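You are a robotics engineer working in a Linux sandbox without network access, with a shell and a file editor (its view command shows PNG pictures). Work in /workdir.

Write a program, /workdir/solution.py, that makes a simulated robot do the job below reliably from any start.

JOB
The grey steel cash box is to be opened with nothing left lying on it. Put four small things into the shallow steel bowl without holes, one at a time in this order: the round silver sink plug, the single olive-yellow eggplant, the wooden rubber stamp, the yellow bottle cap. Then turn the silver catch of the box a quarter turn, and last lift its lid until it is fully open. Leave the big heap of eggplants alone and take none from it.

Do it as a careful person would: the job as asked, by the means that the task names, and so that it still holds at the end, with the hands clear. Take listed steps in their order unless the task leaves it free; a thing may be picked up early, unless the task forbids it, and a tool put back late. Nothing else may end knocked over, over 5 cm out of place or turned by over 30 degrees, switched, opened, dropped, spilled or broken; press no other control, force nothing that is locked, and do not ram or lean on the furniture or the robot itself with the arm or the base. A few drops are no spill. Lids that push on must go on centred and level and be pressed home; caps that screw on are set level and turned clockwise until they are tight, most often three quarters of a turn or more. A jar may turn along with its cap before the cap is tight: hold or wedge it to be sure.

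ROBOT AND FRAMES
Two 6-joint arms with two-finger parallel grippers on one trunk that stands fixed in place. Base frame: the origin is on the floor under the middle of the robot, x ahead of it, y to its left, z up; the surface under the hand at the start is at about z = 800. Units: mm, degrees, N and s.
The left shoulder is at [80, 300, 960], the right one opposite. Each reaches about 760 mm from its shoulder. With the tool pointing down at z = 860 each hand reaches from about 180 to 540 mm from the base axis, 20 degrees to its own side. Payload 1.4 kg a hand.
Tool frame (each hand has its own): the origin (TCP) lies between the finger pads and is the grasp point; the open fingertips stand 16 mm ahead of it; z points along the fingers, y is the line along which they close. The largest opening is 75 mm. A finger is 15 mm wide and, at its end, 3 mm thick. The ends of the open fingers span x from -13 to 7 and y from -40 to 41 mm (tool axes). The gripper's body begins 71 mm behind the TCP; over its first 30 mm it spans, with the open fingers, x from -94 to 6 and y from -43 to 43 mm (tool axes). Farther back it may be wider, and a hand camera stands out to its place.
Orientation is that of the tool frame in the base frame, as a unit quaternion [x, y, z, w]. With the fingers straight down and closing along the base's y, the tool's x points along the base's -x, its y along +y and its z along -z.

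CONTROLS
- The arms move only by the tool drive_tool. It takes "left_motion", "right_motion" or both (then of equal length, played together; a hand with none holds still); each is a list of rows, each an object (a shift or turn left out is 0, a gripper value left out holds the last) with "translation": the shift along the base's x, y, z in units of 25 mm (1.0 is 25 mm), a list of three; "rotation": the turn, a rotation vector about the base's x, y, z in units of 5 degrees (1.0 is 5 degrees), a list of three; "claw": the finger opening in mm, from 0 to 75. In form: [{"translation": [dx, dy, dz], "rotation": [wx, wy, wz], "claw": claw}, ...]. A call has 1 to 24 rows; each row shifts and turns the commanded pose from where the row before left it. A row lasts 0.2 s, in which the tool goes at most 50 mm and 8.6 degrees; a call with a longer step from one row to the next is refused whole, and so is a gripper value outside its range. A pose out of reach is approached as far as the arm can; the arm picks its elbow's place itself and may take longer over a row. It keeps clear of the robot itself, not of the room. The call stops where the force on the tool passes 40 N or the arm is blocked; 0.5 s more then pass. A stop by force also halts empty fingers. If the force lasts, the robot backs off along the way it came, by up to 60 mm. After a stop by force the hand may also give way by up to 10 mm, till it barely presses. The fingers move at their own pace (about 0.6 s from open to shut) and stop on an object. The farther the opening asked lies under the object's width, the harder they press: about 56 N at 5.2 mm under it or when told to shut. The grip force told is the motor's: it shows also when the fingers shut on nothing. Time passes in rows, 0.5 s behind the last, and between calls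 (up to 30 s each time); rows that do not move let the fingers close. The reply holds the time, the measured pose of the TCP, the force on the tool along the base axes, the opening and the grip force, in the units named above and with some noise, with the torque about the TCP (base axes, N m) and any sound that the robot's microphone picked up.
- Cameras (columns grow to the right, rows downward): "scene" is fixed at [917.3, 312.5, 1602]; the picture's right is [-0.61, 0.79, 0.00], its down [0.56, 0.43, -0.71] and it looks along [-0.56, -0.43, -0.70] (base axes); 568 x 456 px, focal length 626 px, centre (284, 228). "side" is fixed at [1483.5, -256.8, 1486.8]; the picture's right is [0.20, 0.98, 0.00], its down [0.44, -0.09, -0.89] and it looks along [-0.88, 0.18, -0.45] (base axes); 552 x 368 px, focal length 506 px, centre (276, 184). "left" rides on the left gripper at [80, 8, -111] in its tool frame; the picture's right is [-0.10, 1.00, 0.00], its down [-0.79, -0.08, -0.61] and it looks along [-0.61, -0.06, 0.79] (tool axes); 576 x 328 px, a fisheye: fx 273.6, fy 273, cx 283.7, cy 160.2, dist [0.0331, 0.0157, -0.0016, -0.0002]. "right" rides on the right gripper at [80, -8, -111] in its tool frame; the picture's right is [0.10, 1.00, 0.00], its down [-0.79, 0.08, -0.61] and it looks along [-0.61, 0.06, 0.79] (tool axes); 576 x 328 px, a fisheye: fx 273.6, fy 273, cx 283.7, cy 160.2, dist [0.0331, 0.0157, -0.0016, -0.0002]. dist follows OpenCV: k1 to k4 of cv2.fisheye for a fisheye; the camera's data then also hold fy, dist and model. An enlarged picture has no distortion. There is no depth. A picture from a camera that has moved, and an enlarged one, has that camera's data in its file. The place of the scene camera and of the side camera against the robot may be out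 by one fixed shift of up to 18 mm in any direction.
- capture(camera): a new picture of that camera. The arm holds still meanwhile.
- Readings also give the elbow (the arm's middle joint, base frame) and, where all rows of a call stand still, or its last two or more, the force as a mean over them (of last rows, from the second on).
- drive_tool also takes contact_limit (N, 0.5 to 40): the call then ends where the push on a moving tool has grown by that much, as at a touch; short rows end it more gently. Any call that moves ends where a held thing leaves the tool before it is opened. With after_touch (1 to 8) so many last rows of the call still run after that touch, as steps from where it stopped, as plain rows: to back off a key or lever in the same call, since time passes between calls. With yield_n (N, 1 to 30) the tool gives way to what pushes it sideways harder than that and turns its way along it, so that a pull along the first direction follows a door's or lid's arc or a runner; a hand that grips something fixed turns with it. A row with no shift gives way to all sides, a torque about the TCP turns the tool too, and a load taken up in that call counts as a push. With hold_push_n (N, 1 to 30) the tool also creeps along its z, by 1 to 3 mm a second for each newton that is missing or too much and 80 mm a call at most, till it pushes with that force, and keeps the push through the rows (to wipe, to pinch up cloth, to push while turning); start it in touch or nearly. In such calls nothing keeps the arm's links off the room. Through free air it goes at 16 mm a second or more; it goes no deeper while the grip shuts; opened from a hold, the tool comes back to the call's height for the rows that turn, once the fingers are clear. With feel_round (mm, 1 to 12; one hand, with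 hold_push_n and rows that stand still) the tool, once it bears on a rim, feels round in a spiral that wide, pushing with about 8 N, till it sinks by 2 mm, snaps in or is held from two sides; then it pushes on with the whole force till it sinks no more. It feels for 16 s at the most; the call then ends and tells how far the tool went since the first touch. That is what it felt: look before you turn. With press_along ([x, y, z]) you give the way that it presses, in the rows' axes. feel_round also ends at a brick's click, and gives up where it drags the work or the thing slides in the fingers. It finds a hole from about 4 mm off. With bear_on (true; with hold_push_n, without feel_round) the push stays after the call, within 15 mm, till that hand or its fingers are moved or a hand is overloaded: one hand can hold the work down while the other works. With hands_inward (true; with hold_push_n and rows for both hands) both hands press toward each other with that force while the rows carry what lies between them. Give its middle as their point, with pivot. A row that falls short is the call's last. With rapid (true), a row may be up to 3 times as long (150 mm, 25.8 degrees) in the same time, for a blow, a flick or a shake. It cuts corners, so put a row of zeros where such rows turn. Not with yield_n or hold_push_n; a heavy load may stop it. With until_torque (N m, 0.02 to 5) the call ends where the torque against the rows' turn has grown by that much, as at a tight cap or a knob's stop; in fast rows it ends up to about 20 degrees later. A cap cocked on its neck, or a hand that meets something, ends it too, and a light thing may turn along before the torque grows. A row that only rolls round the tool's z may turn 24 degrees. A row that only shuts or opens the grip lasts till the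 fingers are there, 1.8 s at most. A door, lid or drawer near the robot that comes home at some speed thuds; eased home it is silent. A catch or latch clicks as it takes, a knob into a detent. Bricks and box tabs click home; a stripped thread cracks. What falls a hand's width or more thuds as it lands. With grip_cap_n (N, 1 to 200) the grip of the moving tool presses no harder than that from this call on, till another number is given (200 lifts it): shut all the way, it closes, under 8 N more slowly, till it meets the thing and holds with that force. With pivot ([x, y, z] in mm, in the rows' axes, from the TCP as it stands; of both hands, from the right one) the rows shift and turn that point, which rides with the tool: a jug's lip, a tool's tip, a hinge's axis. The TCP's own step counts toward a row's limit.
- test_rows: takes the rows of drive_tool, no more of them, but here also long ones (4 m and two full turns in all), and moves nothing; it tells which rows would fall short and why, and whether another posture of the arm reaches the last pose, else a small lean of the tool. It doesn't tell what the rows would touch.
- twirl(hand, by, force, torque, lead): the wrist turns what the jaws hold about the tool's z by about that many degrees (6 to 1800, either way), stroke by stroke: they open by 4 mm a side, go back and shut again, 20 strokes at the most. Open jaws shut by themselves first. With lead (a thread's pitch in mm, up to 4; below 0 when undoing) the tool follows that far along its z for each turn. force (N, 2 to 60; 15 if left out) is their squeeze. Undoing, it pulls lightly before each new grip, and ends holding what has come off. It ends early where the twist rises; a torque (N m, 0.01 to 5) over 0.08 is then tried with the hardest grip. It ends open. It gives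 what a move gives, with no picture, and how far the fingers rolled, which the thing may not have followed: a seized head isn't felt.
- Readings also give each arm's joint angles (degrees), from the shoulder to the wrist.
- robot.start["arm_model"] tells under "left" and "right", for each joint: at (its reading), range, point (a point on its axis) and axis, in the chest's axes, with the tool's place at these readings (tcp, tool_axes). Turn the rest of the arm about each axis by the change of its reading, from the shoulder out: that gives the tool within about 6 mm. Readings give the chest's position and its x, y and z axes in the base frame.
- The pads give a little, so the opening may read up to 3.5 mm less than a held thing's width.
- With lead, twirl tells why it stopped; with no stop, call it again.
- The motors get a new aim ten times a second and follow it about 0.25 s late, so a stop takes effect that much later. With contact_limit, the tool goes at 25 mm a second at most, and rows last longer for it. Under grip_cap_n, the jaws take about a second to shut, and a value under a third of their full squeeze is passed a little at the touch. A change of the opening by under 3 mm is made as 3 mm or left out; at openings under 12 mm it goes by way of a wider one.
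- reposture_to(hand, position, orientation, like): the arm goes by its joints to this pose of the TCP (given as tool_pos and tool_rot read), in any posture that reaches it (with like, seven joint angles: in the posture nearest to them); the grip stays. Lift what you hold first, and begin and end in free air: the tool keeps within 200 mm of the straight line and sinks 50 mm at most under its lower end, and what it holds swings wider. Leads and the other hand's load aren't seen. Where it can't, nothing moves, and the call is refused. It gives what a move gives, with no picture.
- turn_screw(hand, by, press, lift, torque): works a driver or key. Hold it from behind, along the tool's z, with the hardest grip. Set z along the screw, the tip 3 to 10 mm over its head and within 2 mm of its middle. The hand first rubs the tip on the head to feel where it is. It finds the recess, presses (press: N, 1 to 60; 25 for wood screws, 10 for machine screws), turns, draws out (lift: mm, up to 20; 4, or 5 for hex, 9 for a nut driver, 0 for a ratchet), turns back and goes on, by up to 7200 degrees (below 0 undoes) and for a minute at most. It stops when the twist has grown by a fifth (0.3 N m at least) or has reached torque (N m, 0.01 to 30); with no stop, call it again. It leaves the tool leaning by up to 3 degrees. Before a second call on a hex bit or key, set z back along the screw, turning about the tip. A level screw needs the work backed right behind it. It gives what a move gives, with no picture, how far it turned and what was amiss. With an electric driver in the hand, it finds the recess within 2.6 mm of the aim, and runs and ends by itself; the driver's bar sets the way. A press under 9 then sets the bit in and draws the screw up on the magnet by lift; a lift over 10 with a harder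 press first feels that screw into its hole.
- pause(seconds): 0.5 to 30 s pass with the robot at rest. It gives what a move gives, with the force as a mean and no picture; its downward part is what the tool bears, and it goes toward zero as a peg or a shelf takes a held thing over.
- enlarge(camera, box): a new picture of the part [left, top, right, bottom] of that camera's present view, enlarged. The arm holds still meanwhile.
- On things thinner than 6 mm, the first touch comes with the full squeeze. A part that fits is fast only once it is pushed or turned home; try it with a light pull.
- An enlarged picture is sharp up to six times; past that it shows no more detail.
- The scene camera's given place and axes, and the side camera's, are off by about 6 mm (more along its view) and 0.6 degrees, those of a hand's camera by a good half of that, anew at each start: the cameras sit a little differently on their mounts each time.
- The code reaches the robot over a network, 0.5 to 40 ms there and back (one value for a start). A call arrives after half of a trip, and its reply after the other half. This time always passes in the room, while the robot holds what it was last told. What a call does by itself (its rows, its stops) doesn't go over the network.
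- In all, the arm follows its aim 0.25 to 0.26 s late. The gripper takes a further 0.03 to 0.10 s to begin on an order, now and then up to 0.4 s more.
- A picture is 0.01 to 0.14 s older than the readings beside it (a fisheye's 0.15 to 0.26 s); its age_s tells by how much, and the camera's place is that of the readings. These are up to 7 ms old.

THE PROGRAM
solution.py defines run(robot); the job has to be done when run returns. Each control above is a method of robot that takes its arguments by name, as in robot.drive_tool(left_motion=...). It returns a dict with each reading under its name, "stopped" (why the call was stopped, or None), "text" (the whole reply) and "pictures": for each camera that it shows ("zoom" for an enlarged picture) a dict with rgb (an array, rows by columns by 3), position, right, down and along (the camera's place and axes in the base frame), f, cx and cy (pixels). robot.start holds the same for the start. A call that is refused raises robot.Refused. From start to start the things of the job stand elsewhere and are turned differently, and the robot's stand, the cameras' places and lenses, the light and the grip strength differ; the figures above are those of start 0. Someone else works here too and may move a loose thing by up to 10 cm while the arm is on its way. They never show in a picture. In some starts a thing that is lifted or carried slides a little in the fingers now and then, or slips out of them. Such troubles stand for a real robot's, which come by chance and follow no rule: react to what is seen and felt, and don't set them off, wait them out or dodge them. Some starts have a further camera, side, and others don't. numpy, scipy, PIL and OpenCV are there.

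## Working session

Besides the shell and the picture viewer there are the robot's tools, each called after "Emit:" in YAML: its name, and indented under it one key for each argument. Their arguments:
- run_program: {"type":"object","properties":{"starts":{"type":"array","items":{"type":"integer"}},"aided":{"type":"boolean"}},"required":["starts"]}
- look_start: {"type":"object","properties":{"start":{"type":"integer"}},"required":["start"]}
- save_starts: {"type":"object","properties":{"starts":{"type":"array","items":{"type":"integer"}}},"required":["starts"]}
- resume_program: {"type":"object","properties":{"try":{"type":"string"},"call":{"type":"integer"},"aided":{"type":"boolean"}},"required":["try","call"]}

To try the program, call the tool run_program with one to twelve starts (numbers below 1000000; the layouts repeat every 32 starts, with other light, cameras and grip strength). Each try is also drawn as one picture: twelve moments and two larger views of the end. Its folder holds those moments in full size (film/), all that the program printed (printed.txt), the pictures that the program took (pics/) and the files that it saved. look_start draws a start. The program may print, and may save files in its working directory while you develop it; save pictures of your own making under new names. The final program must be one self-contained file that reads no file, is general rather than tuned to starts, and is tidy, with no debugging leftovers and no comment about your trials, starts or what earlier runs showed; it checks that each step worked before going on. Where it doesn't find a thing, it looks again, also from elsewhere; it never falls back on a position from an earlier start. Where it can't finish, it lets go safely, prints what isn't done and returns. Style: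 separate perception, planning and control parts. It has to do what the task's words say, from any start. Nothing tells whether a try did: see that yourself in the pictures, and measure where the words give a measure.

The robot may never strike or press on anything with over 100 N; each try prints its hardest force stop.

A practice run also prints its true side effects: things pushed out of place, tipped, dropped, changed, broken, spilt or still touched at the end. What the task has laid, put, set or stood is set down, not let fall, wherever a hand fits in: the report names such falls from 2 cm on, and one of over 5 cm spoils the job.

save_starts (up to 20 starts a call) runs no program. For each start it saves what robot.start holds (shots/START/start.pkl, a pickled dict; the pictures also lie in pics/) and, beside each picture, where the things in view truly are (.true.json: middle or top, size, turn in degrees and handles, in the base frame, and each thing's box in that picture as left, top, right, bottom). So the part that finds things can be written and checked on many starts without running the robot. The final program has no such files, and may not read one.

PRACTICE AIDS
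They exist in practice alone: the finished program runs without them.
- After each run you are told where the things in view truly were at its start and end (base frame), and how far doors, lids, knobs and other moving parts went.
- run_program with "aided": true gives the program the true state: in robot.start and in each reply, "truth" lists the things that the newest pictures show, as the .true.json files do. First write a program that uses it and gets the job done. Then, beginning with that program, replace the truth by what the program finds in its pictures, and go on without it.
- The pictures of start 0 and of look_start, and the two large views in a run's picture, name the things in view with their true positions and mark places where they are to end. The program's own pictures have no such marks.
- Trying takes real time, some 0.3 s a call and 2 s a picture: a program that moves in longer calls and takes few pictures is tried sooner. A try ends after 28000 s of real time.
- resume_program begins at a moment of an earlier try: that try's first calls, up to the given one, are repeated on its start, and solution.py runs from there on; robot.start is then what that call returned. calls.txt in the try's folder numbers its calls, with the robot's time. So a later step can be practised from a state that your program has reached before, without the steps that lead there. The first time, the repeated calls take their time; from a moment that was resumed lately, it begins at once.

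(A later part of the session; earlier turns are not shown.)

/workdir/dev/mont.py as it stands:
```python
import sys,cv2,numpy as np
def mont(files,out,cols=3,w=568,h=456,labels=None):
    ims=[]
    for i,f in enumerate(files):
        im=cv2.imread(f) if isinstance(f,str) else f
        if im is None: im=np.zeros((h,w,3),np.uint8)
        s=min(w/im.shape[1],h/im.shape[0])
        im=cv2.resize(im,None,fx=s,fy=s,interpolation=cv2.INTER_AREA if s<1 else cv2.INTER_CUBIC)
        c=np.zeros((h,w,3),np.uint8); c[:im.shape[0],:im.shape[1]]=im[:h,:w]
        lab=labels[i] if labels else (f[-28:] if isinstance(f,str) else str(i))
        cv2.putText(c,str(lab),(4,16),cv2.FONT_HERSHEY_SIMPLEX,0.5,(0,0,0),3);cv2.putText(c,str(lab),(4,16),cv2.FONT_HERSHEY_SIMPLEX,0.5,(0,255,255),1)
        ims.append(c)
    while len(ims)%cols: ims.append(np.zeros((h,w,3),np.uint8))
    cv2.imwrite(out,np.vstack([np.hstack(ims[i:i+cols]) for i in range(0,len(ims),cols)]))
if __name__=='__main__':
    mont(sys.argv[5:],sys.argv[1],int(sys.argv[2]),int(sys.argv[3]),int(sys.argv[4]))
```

View /workdir/v/m0.png

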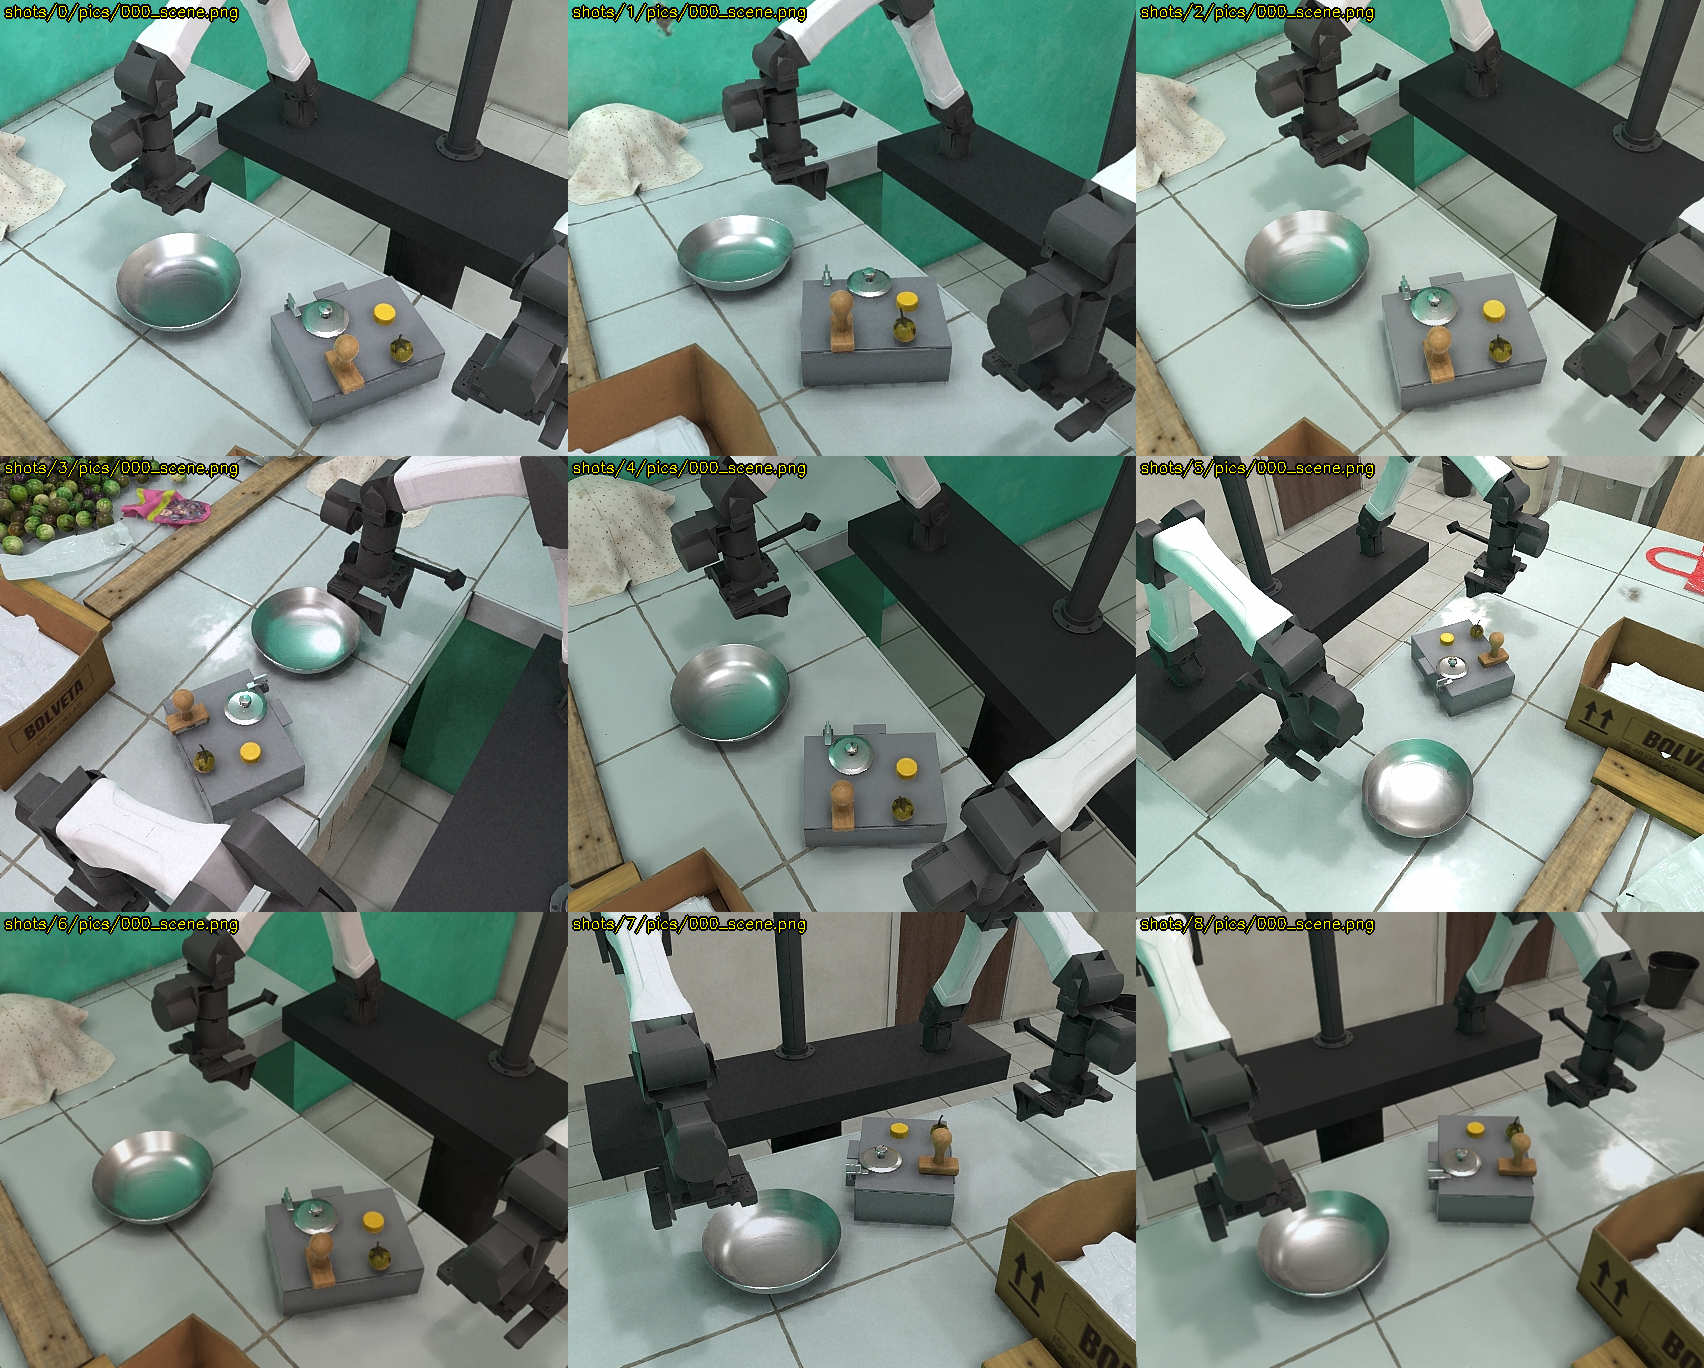

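```bash
cd /workdir; cat > dev/table2.py <<'E'
import json,glob,pickle,numpy as np
for s in range(32):
    T={}
    for f in glob.glob(f'shots/{s}/pics/*.true.json'):
        for t in json.load(open(f))['things']: T[t['name']]=t
    d=pickle.load(open(f'shots/{s}/start.pkl','rb'))
    b=np.array(T['cash box']['centre']);y=np.radians(T['cash box']['yaw'])
    R=np.array([[np.cos(y),np.sin(y)],[-np.sin(y),np.cos(y)]])
    loc=lambda p:np.round(R@(np.array(p)-b)[:2]).astype(int).tolist()
    print(s,'side' in d['pictures'],b[:2],T['cash box']['yaw'],'bowl',T['scale bowl']['centre'][:2],*[f"{n[:4]}{loc(T[n]['centre'])}{T[n]['yaw']:.0f}" for n in ['plug','eggplant','rubber stamp','lid']],loc(T['cash box catch']['pivot']),loc(T['cash box catch']['centre']),loc(T['cash box lid']['pivot']),np.round(d['pictures']['scene']['position']),d['pictures']['scene']['f'])
E
python3 dev/table2.py; python3 dev/mont.py v/m1.png 4 426 342 $(for i in $(seq 9 20); do echo shots/$i/pics/000_scene.png; done);  python3 dev/mont.py v/m2.png 4 426 342 $(for i in $(seq 21 31); do echo shots/$i/pics/000_scene.png; done)
```

```text
0 True [437.  74.] -120.0 bowl [503.0, -208.0] plug[31, 30]-90 eggp[-62, -36]-121 rubb[-58, 45]-120 lid[3, -50]-90 [78, 63] [70, 63] [-83, 0] [ 917.  312. 1602.] 626.4
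1 True [487.  24.] -120.0 bowl [575.0, -255.0] plug[53, 0]-1 eggp[-62, -36]-121 rubb[-58, 45]-120 lid[3, -50]-90 [78, 63] [70, 63] [-83, 0] [ 881.  578. 1468.] 626.4
2 True [487.  74.] -120.0 bowl [565.0, -188.0] plug[31, 30]-90 eggp[-62, -36]-121 rubb[-58, 45]-120 lid[3, -50]-90 [78, 63] [70, 63] [-83, 0] [ 853.  404. 1612.] 626.4
3 True [487.  24.] -120.0 bowl [520.0, -232.0] plug[31, 30]-90 eggp[-62, -36]-121 rubb[-58, 45]-120 lid[3, -50]-90 [78, 63] [70, 63] [-83, 0] [ 148.  390. 1678.] 626.4
4 True [437.  74.] -120.0 bowl [542.0, -191.0] plug[31, 30]-90 eggp[-62, -36]-121 rubb[-58, 45]-120 lid[3, -50]-90 [78, 63] [70, 63] [-83, 0] [ 689.  427. 1678.] 626.4
5 True [487.  74.] -120.0 bowl [589.0, -222.0] plug[31, 30]-90 eggp[-62, -36]-121 rubb[-58, 45]-120 lid[3, -50]-90 [78, 63] [70, 63] [-83, 0] [ 824. -552. 1553.] 457.2
6 True [487.  74.] -120.0 bowl [621.0, -222.0] plug[31, 30]-90 eggp[-62, -36]-121 rubb[-58, 45]-120 lid[3, -50]-90 [78, 63] [70, 63] [-83, 0] [ 906.  435. 1614.] 626.4
7 True [387.  24.] -120.0 bowl [453.0, -220.0] plug[31, 30]-90 eggp[-62, -36]-121 rubb[-58, 45]-120 lid[3, -50]-90 [78, 63] [70, 63] [-83, 0] [ 997. -354. 1408.] 543.9
8 True [437.  74.] -120.0 bowl [465.0, -218.0] plug[31, 30]-90 eggp[-62, -36]-121 rubb[-58, 45]-120 lid[3, -50]-90 [78, 63] [70, 63] [-83, 0] [ 974. -333. 1480.] 525.5
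9 True [387.  74.] -120.0 bowl [486.0, -210.0] plug[31, 30]-90 eggp[-62, -36]-121 rubb[-58, 45]-120 lid[3, -50]-90 [78, 63] [70, 63] [-83, 0] [ 798.  500. 1537.] 626.4
10 True [437.  74.] -120.0 bowl [571.0, -189.0] plug[31, 30]-90 eggp[-62, -36]-121 rubb[-58, 45]-120 lid[3, -50]-90 [78, 63] [70, 63] [-83, 0] [1163.  552. 1770.] 626.4
11 True [437.  74.] -120.0 bowl [507.0, -193.0] plug[31, 30]-90 eggp[-62, -36]-121 rubb[-58, 45]-120 lid[3, -50]-90 [78, 63] [70, 63] [-83, 0] [ 810.  279. 1684.] 626.4
12 True [387.  74.] -120.0 bowl [423.0, -191.0] plug[31, 30]-90 eggp[-62, -36]-121 rubb[-58, 45]-120 lid[3, -50]-90 [78, 63] [70, 63] [-83, 0] [ 644.  377. 1675.] 626.4
13 True [437.  74.] -120.0 bowl [517.0, -204.0] plug[31, 30]-90 eggp[-62, -36]-121 rubb[-58, 45]-120 lid[3, -50]-90 [78, 63] [70, 63] [-83, 0] [ 891.  523. 1467.] 626.4
14 True [487.  74.] -120.0 bowl [625.0, -213.0] plug[31, 30]-90 eggp[-62, -36]-121 rubb[-58, 45]-120 lid[3, -50]-90 [78, 63] [70, 63] [-83, 0] [1061. -312. 1547.] 478.4
15 True [437.  24.] -120.0 bowl [502.0, -257.0] plug[31, 30]-90 eggp[-62, -36]-121 rubb[-58, 45]-120 lid[3, -50]-90 [78, 63] [70, 63] [-83, 0] [ 591.  450. 1675.] 626.4
16 True [437.  24.] -120.0 bowl [562.0, -260.0] plug[31, 30]-90 eggp[-62, -36]-121 rubb[-58, 45]-120 lid[3, -50]-90 [78, 63] [70, 63] [-83, 0] [ 872. -470. 1654.] 434.4
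17 True [487.  24.] -120.0 bowl [597.0, -266.0] plug[31, 30]-90 eggp[-62, -36]-121 rubb[-58, 45]-120 lid[3, -50]-90 [78, 63] [70, 63] [-83, 0] [ 512.  523. 1672.] 626.4
18 True [437.  74.] -120.0 bowl [526.0, -201.0] plug[31, 30]-90 eggp[-62, -36]-121 rubb[-58, 45]-120 lid[3, -50]-90 [78, 63] [70, 63] [-83, 0] [ 862.  534. 1494.] 626.4
19 True [387.  74.] -120.0 bowl [477.0, -192.0] plug[31, 30]-90 eggp[-62, -36]-121 rubb[-58, 45]-120 lid[3, -50]-90 [78, 63] [70, 63] [-83, 0] [ 855.  131. 1682.] 626.4
20 True [437.  24.] -120.0 bowl [547.0, -273.0] plug[31, 30]-90 eggp[-62, -36]-121 rubb[-58, 45]-120 lid[3, -50]-90 [78, 63] [70, 63] [-83, 0] [ 953.  503. 1439.] 626.4
21 True [437.  74.] -120.0 bowl [545.0, -207.0] plug[31, 30]-90 eggp[-62, -36]-121 rubb[-58, 45]-120 lid[3, -50]-90 [78, 63] [70, 63] [-83, 0] [ 836. -526. 1550.] 453.7
22 True [487.  74.] -120.0 bowl [611.0, -203.0] plug[31, 30]-90 eggp[-62, -36]-121 rubb[-58, 45]-120 lid[3, -50]-90 [78, 63] [70, 63] [-83, 0] [ 681. -637. 1558.] 464.7
23 True [487.  74.] -120.0 bowl [608.0, -180.0] plug[31, 30]-90 eggp[-62, -36]-121 rubb[-58, 45]-120 lid[3, -50]-90 [78, 63] [70, 63] [-83, 0] [ 878. -404. 1625.] 450.5
24 True [487.  74.] -120.0 bowl [560.0, -206.0] plug[31, 30]-90 eggp[-62, -36]-121 rubb[-58, 45]-120 lid[3, -50]-90 [78, 63] [70, 63] [-83, 0] [ 978.  -18. 1658.] 626.4
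25 True [437.  74.] -120.0 bowl [554.0, -174.0] plug[31, 30]-90 eggp[-62, -36]-121 rubb[-58, 45]-120 lid[3, -50]-90 [78, 63] [70, 63] [-83, 0] [ 846. -537. 1484.] 471.8
26 True [437.  74.] -120.0 bowl [535.0, -210.0] plug[31, 30]-90 eggp[-62, -36]-121 rubb[-58, 45]-120 lid[3, -50]-90 [78, 63] [70, 63] [-83, 0] [ 987.  155. 1638.] 626.4
27 True [387.  24.] -120.0 bowl [526.0, -223.0] plug[31, 30]-90 eggp[-62, -36]-121 rubb[-58, 45]-120 lid[3, -50]-90 [78, 63] [70, 63] [-83, 0] [ 941.  -88. 1665.] 596.8
28 True [437.  24.] -120.0 bowl [472.0, -258.0] plug[31, 30]-90 eggp[-62, -36]-121 rubb[-58, 45]-120 lid[3, -50]-90 [78, 63] [70, 63] [-83, 0] [ 181.  456. 1671.] 626.4
29 True [437.  24.] -120.0 bowl [572.0, -239.0] plug[31, 30]-90 eggp[-62, -36]-121 rubb[-58, 45]-120 lid[3, -50]-90 [78, 63] [70, 63] [-83, 0] [ 702. -639. 1587.] 451.0
30 True [487.  74.] -120.0 bowl [590.0, -216.0] plug[31, 30]-90 eggp[-62, -36]-121 rubb[-58, 45]-120 lid[3, -50]-90 [78, 63] [70, 63] [-83, 0] [ 943.  244. 1668.] 626.4
31 True [437.  24.] -120.0 bowl [484.0, -230.0] plug[31, 30]-90 eggp[-62, -36]-121 rubb[-58, 45]-120 lid[3, -50]-90 [78, 63] [70, 63] [-83, 0] [ 289.  695. 1956.] 626.4
```

View /workdir/v/m1.png

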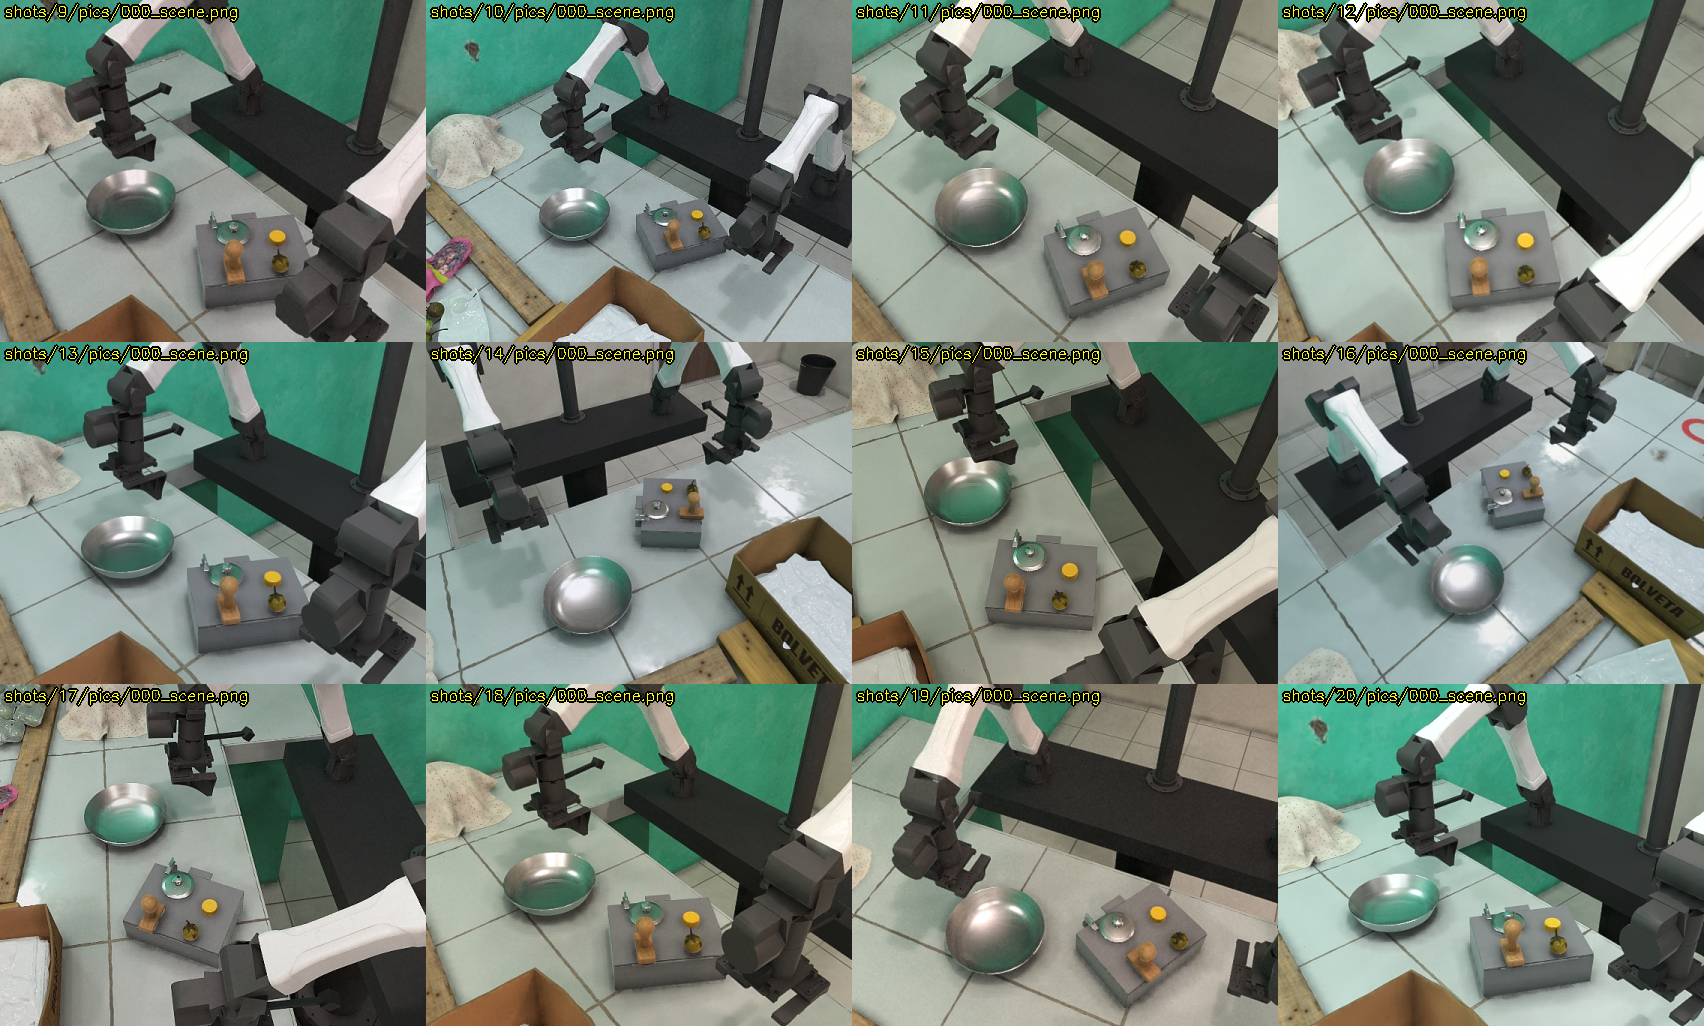

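View /workdir/v/m2.png

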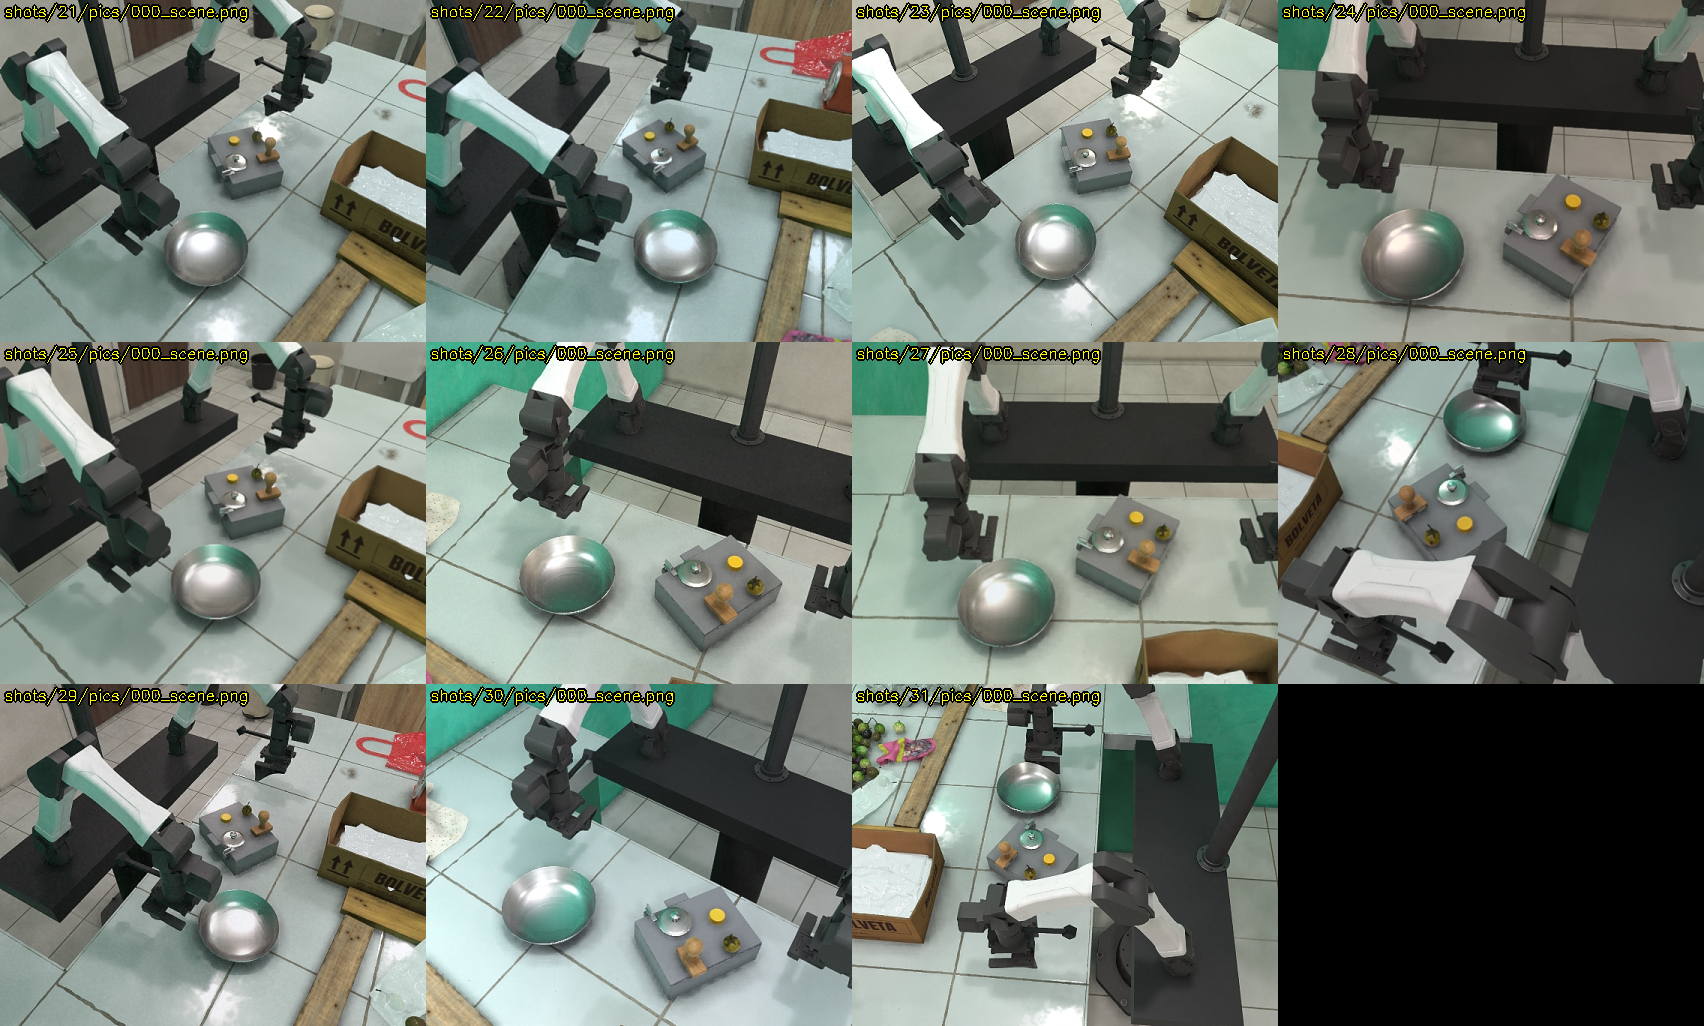

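```bash
cd /workdir; cat > solution.py <<'E'
import numpy as np, pickle, time
from scipy.spatial.transform import Rotation as Rot
def down(yaw, pitch=0):
    return Rot.from_euler('z',yaw,degrees=True)*Rot.from_euler('y',pitch,degrees=True)*Rot.from_quat([0,1,0,0])
def proj(p,X):
    d=np.array(X)-p['position']; z=d@p['along']
    return p['cx']+p['f']*(d@p['right'])/z, p['cy']+p['f']*(d@p['down'])/z
def run(robot):
    st=robot.start
    T={t['name']:t for t in st['truth']} if isinstance(st['truth'],list) else st['truth']
    print(type(st['truth']), list(T))
    last=[st]; log=[]
    def go(h,p,R,claw=None):
        r=last[0]
        p0=np.array(r[h+'_tool_pos']); R0=Rot.from_quat(r[h+'_tool_rot'])
        d=np.array(p)-p0; w=(R*R0.inv()).as_rotvec(degrees=True)
        n=int(max(np.linalg.norm(d)/30,np.linalg.norm(w)/7))+1
        rows=[{'translation':list(d/n/25),'rotation':list(w/n/5)} for _ in range(n)]
        if claw is not None:
            for x in rows: x['claw']=claw
        t0=time.time()
        r=robot.drive_tool(**{h+'_motion':rows}); last[0]=r
        print('go',h,np.round(p),'->',r[h+'_tool_pos'],np.round((Rot.from_quat(r[h+'_tool_rot'])*R.inv()).as_rotvec(degrees=True),1),r['stopped'],list(r['pictures']),r['t'],r[h+'_contact_force'],r[h+'_joint angles'])
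        log.append(r)
        return r
    def zoom(cam,X,half):
        u,v=proj(st['pictures'][cam],X)
        r=robot.enlarge(camera=cam,box=[int(u-half),int(v-half),int(u+half),int(v+half)]); log.append(r)
        print(r['text']); print({k:(v.shape if k=='rgb' else v) for k,v in r['pictures']['zoom'].items()})
    b=T['cash box']['centre']
    zoom('scene',[b[0],b[1],867],110)
    zoom('scene',T['cash box catch']['centre'],45)
    zoom('side',[b[0],b[1],867],50)
    go('right',[400,-300,1000],down(0))
    r=go('right',[b[0]-30,b[1]-80,1020],down(45))
    print(r['text'])
    r=robot.capture(camera='right'); log.append(r); print(r['text'])
    r=robot.enlarge(camera='right',box=[150,20,430,300]); log.append(r); print({k:(v.shape if k=='rgb' else v) for k,v in r['pictures']['zoom'].items()})
    c=T['cash box catch']['pivot']
    go('right',[c[0]-40,c[1]-40,930],down(60))
    log.append(robot.capture(camera='right'))
    go('right',[c[0]-40,c[1]-40,930],down(60))
    go('right',[c[0]-90,c[1]-40,900],down(60,-40))
    log.append(robot.capture(camera='right'))
    log.append(robot.enlarge(camera='right',box=[150,20,430,300]))
    go('right',[c[0]+10,c[1]-50,910],down(0))
    log.append(robot.capture(camera='right'))
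    r=robot.test_rows(right_motion=[{'translation':[10,10,0]}]); print(r)
    pickle.dump(log,open('log.pkl','wb'))
E
```

```text
(no output)
```

Emit:
run_program:
  starts: [0]
  aided: true

```text
start 0: the program ran to its end; ended at 10 s after 16 calls; force stops 0; side effects: none; picture: runs/003_start0/film.png
truly, at the start (base frame, mm): plug middle [447.0, 32.0, 880.0], turned -90.0 degrees; scale bowl middle [503.0, -208.0, 822.0], turned -152.0 degrees; eggplant middle [437.0, 146.0, 894.0], turned -121.0 degrees; rubber stamp middle [505.0, 102.0, 906.0], turned -120.0 degrees; lid middle [392.0, 96.0, 873.0], turned -90.0 degrees; cash box catch middle [457.0, -18.0, 873.0], turned to 0.0 degrees (shut 0.0, open 90.0); cash box lid middle [439.0, 78.0, 865.0], turned to -0.0 degrees (shut 0.0, open 100.0); cash box middle [437.0, 74.0, 834.0], turned -120.0 degrees; weathered board middle [798.0, -427.0, 808.0], turned -95.0 degrees; dotted cloth middle [581.0, -702.0, 837.0], its own corners [[446.0, -572.0, 801.0], [461.0, -817.0, 801.0], [708.0, -837.0, 801.0], [708.0, -560.0, 801.0]], 55% lying open
truly, at the end (base frame, mm): plug middle [447.0, 32.0, 880.0], turned -90.0 degrees; scale bowl middle [503.0, -208.0, 822.0], turned -152.0 degrees; eggplant middle [437.0, 146.0, 894.0], turned -121.0 degrees; rubber stamp middle [505.0, 102.0, 906.0], turned -120.0 degrees; lid middle [392.0, 96.0, 873.0], turned -90.0 degrees; cash box catch middle [457.0, -18.0, 873.0], turned to 0.0 degrees (shut 0.0, open 90.0); cash box lid middle [439.0, 78.0, 865.0], turned to -0.0 degrees (shut 0.0, open 100.0); cash box middle [437.0, 74.0, 834.0], turned -120.0 degrees
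truly, parts that move: cash box catch turns from 0 (shut) to 90 (open) degrees: 0 at the start, 0 to 0 on the way, 0 at the end; cash box lid turns from 0 (shut) to 100 (open) degrees: -0 at the start, -0 to -0 on the way, -0 at the end
.0], [0.0, 0.0, 1.0]]
taken
{'position': array([ 321.8, -249.9, 1113.3]), 'right': array([-0.3061,  0.952 ,  0.0027]), 'down': array([0.7475, 0.2386, 0.6199]), 'along': array([ 0.5895,  0.1917, -0.7847]), 'f': 469.3, 'cx': 272.6, 'cy': 288.4, 'age_s': 0.201, 'rgb': (576, 576, 3)}
go right [413. -65. 930.] -> [415.9, -65.4, 932.6] [ 0.   0.2 -0.7] None [] 4.5 [-11.0, -7.2, -3.7] [35.7, 48.2, 0.0, 47.1, 84.7, 89.8, -23.6]
go right [413. -65. 930.] -> [412.2, -64.1, 924.2] [-0.5  0.6 -0.2] None [] 5.4 [-8.3, -5.4, -2.9] [36.2, 48.0, 0.0, 49.6, 83.1, 90.0, -23.7]
go right [363. -65. 900.] -> [363.2, -61.4, 902.0] [-0.5 -1.   0.2] None [] 7.2 [2.0, 1.8, 2.0] [33.7, 5.2, 0.0, 123.5, 13.9, 74.0, -21.5]
go right [463. -75. 910.] -> [456.3, -76.0, 914.2] [ 0.7 -0.5  0.7] None [] 9.9 [-1.9, -0.8, 0.8] [26.9, 58.7, 0.0, 31.9, 88.7, 89.6, 26.2]
{'stopped': None, 'text': 'right hand would fall short: row 1 (row 1: joint 4 at its end (1 is at the shoulder); short by 352.0 mm and 0.0 degrees; no clear posture reaches the last pose from here)', 'right hand would fall short': 'row 1 (row 1: joint 4 at its end (1 is at the shoulder); short by 352.0 mm and 0.0 degrees; no clear posture reaches the last pose from here)', 'truth': [{'name': 'plug', 'centre': [447.0, 32.0, 880.0], 'size': [68.0, 68.0, 27.0], 'yaw': -90.0, 'tilt': 0, 'foot_top_z': [867.0, 894.0], 'handles': [[447.0, 32.0, 889.0]]}, {'name': 'scale bowl', 'centre': [503.0, -208.0, 822.0], 'size': [196.0, 191.0, 43.0], 'yaw': -152.0, 'tilt': 0, 'foot_top_z': [800.0, 843.0]}, {'name': 'eggplant',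 'centre': [437.0, 146.0, 894.0], 'size': [32.0, 31.0, 56.0], 'yaw': -121.0, 'tilt': 14, 'foot_top_z': [861.0, 926.0]}, {'name': 'rubber stamp', 'centre': [505.0, 102.0, 906.0], 'size': [62.0, 32.0, 78.0], 'yaw': -120.0, 'tilt': 0, 'foot_top_z': [867.0, 945.0], 'handles': [[505.0, 102.0, 928.0]]}, {'name': 'lid', 'centre': [392.0, 96.0, 873.0], 'size': [32.0, 32.0, 13.0], 'yaw': -90.0, 'tilt': 0, 'foot_top_z': [867.0, 880.0]}, {'name': 'cash box catch', 'centre': [457.0, -18.0, 873.0], 'moves': 'turns', 'axis': [0.0, 0.0, 1.0], 'pivot': [453.0, -25.0, 869.0], 'now': 0.0, 'shut_open': [0.0, 90.0]}, {'name': 'cash box lid', 'centre': [439.0, 78.0, 865.0], 'moves': 'turns', 'axis': [-0.87, 0.5, 0.0], 'pivot': [478.0, 146.0, 863.0], 'now': -0.0, 'shut_open': [0.0, 100.0]}, {'name': 'cash box', 'centre': [437.0, 74.0, 834.0], 'size': [169.0, 200.0, 67.0], 'yaw': -120.0, 'tilt': 0, 'foot_top_z': [800.0, 867.0]}], 'pictures': {}}
```

```bash
cd /workdir; ls -R runs/003_start0; cat runs/003_start0/printed.txt | cut -c1-400; cat runs/003_start0/calls.txt | cut -c1-200
```

```text
runs/003_start0:
calls.txt
film
film.png
log.pkl
pics
printed.txt
solution.py

runs/003_start0/film:
00_0s.png
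01_0s.png
02_0s.png
03_5s.png
04_5s.png
05_5s.png
06_5s.png
07_5s.png
08_5s.png
09_10s.png
10_10s.png
11_10s.png

runs/003_start0/pics:
000_left.json
000_left.png
000_right.json
000_right.png
000_scene.json
000_scene.png
000_side.json
000_side.png
001_zoom.json
001_zoom.png
002_zoom.json
002_zoom.png
003_zoom.json
003_zoom.png
006_right.json
006_right.png
007_zoom.json
007_zoom.png
009_right.json
009_right.png
013_right.json
013_right.png
014_zoom.json
014_zoom.png
016_right.json
016_right.png
<class 'list'> ['plug', 'scale bowl', 'eggplant', 'rubber stamp', 'lid', 'cash box catch', 'cash box lid', 'cash box', 'weathered board', 'dotted cloth']
2.07 times; it has an f, cx and cy of its own
{'position': array([ 917.3,  312.5, 1602. ]), 'right': array([-0.6074,  0.7944,  0.    ]), 'down': array([ 0.5599,  0.4281, -0.7094]), 'along': array([-0.5636, -0.4308, -0.7048]), 'f': 1298.4, 'cx': 136.8, 'cy': 10.4, 'age_s': 0.038, 'rgb': (456, 568, 3)}
5.07 times; it has an f, cx and cy of its own
{'position': array([ 917.3,  312.5, 1602. ]), 'right': array([-0.6074,  0.7944,  0.    ]), 'down': array([ 0.5599,  0.4281, -0.7094]), 'along': array([-0.5636, -0.4308, -0.7048]), 'f': 3173.9, 'cx': 228.3, 'cy': -177.3, 'age_s': 0.024, 'rgb': (456, 568, 3)}
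3.68 times; it has an f, cx and cy of its own
{'position': array([1483.5, -256.8, 1486.8]), 'right': array([0.2018, 0.9794, 0.    ]), 'down': array([ 0.4371, -0.0901, -0.8949]), 'along': array([-0.8765,  0.1806, -0.4462]), 'f': 1860.4, 'cx': 110.4, 'cy': 84.6, 'age_s': 0.025, 'rgb': (368, 552, 3)}
go right [ 400 -300 1000] -> [398.9, -299.3, 995.7] [-0.5  0.5  0.5] None [] 1.4 [-4.2, 1.0, -2.3] [0.3, 25.9, 0.0, 69.2, 85.4, 90.4, -0.1]
go right [ 407.   -6. 1020.] -> [400.5, -224.2, 1004.1] [  0.4  -0.4 -32.7] None [] 2.5 [-5.2, -1.3, -3.5] [12.4, 27.8, 0.0, 64.1, 87.4, 89.8, 0.2]
t: 2.5
left_tool_pos: [396.7, 299.8, 884.4]
left_tool_rot: [0.004, 1.0, 0.003, -0.001]
left_contact_force: [-0.6, 0.5, -0.1]
left_moment: [0.03, 0.02, -0.01]
left_width: 74.9
left_grip_force: 0.2
left_joint angles: [0.3, 26.8, 0.0, 93.3, 60.0, 90.3, -0.3]
left_elbow: [198.9, 299.0, 1195.9]
right_tool_pos: [400.5, -224.2, 1004.1]
right_tool_rot: [-0.107, 0.994, 0.002, 0.005]
right_contact_force: [-5.2, -1.3, -3.5]
right_moment: [-0.01, 0.01, 0.06]
right_width: 74.9
right_grip_force: 0.1
right_joint angles: [12.4, 27.8, 0.0, 64.1, 87.4, 89.8, 0.2]
right_elbow: [200.0, -268.9, 1193.2]
right hand out of reach, approached as far as the arm can: row 3 (row 3: joint 4 at its end (1 is at the shoulder); short by 10.0 mm and 2.0 degrees)
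right joints allow a turn about the tool's z of: [120.0, -120.0]
chest position: [0.1, -0.1, 960.0]
chest axes: [[1.0, 0.0, 0.0], [0.0, 1.0, 0.0], [0.0, 0.0, 1.0]]
taken
{'position': array([ 321.8, -249.9, 1113.3]), 'right': array([-0.3061,  0.952 ,  0.0027]), 'down': array([0.7475, 0.2386, 0.6199]), 'along': array([ 0.5895,  0.1917, -0.7847]), 'f': 469.3, 'cx': 272.6, 'cy': 288.4, 'age_s': 0.201, 'rgb': (576, 576, 3)}
go right [413. -65. 930.] -> [415.9, -65.4, 932.6] [ 0.   0.2 -0.7] None [] 4.5 [-11.0, -7.2, -3.7] [35.7, 48.2, 0.0, 47.1, 84.7, 89.8, -23.6]
go right [413. -65. 930.] -> [412.2, -64.1, 924.2] [-0.5  0.6 -0.2] None [] 5.4 [-8.3, -5.4, -2.9] [36.2, 48.0, 0.0, 49.6, 83.1, 90.0, -23.7]
go right [363. -65. 900.] -> [363.2, -61.4, 902.0] [-0.5 -1.   0.2] None [] 7.2 [2.0, 1.8, 2.0] [33.7, 5.2, 0.0, 123.5, 13.9, 74.0, -21.5]
go right [463. -75. 910.] -> [456.3, -76.0, 914.2] [ 0.7 -0.5  0.7] None [] 9.9 [-1.9, -0.8, 0.8] [26.9, 58.7, 0.0, 31.9, 88.7, 89.6, 26.2]
{'stopped': None, 'text': 'right hand would fall short: row 1 (row 1: joint 4 at its end (1 is at the shoulder); short by 352.0 mm and 0.0 degrees; no clear posture reaches the last pose from here)', 'right hand would fall short': 'row 1 (row 1: joint 4 at its end (1 is at the shoulder); short by 352.0 mm and 0.0 degrees; no clear posture reaches the last pose from here)', 'truth': [{'name': 'plug
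1 0.0 s enlarge
2 0.1 s enlarge
3 0.1 s enlarge
4 1.4 s drive_tool
5 2.5 s drive_tool
6 2.5 s capture
7 2.6 s enlarge
8 4.5 s drive_tool
9 4.5 s capture
10 5.4 s drive_tool
11 7.2 s drive_tool
12 7.2 s capture
13 7.2 s enlarge
14 9.9 s drive_tool
15 9.9 s capture
16 9.9 s test_rows
```

View /workdir/runs/003_start0/film.png

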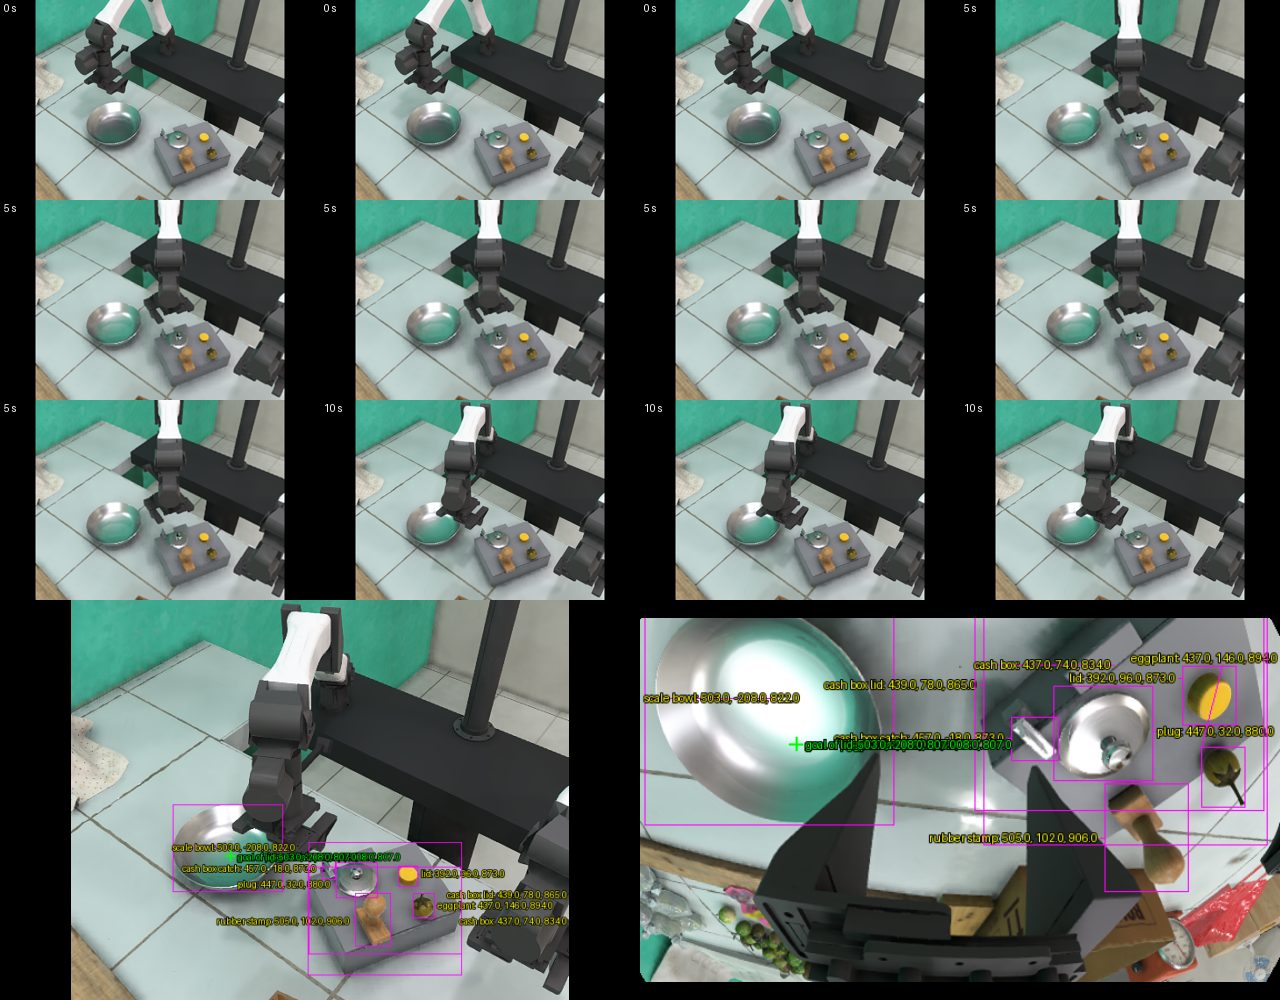

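```bash
cd /workdir; P=runs/003_start0/pics; python3 dev/mont.py v/m0.png 2 860 640 $P/001_zoom.png $P/002_zoom.png $P/003_zoom.png $P/014_zoom.png;  python3 dev/mont.py v/m1.png 2 864 492 $P/006_right.png $P/009_right.png $P/013_right.png $P/016_right.png
```

```text
(no output)
```

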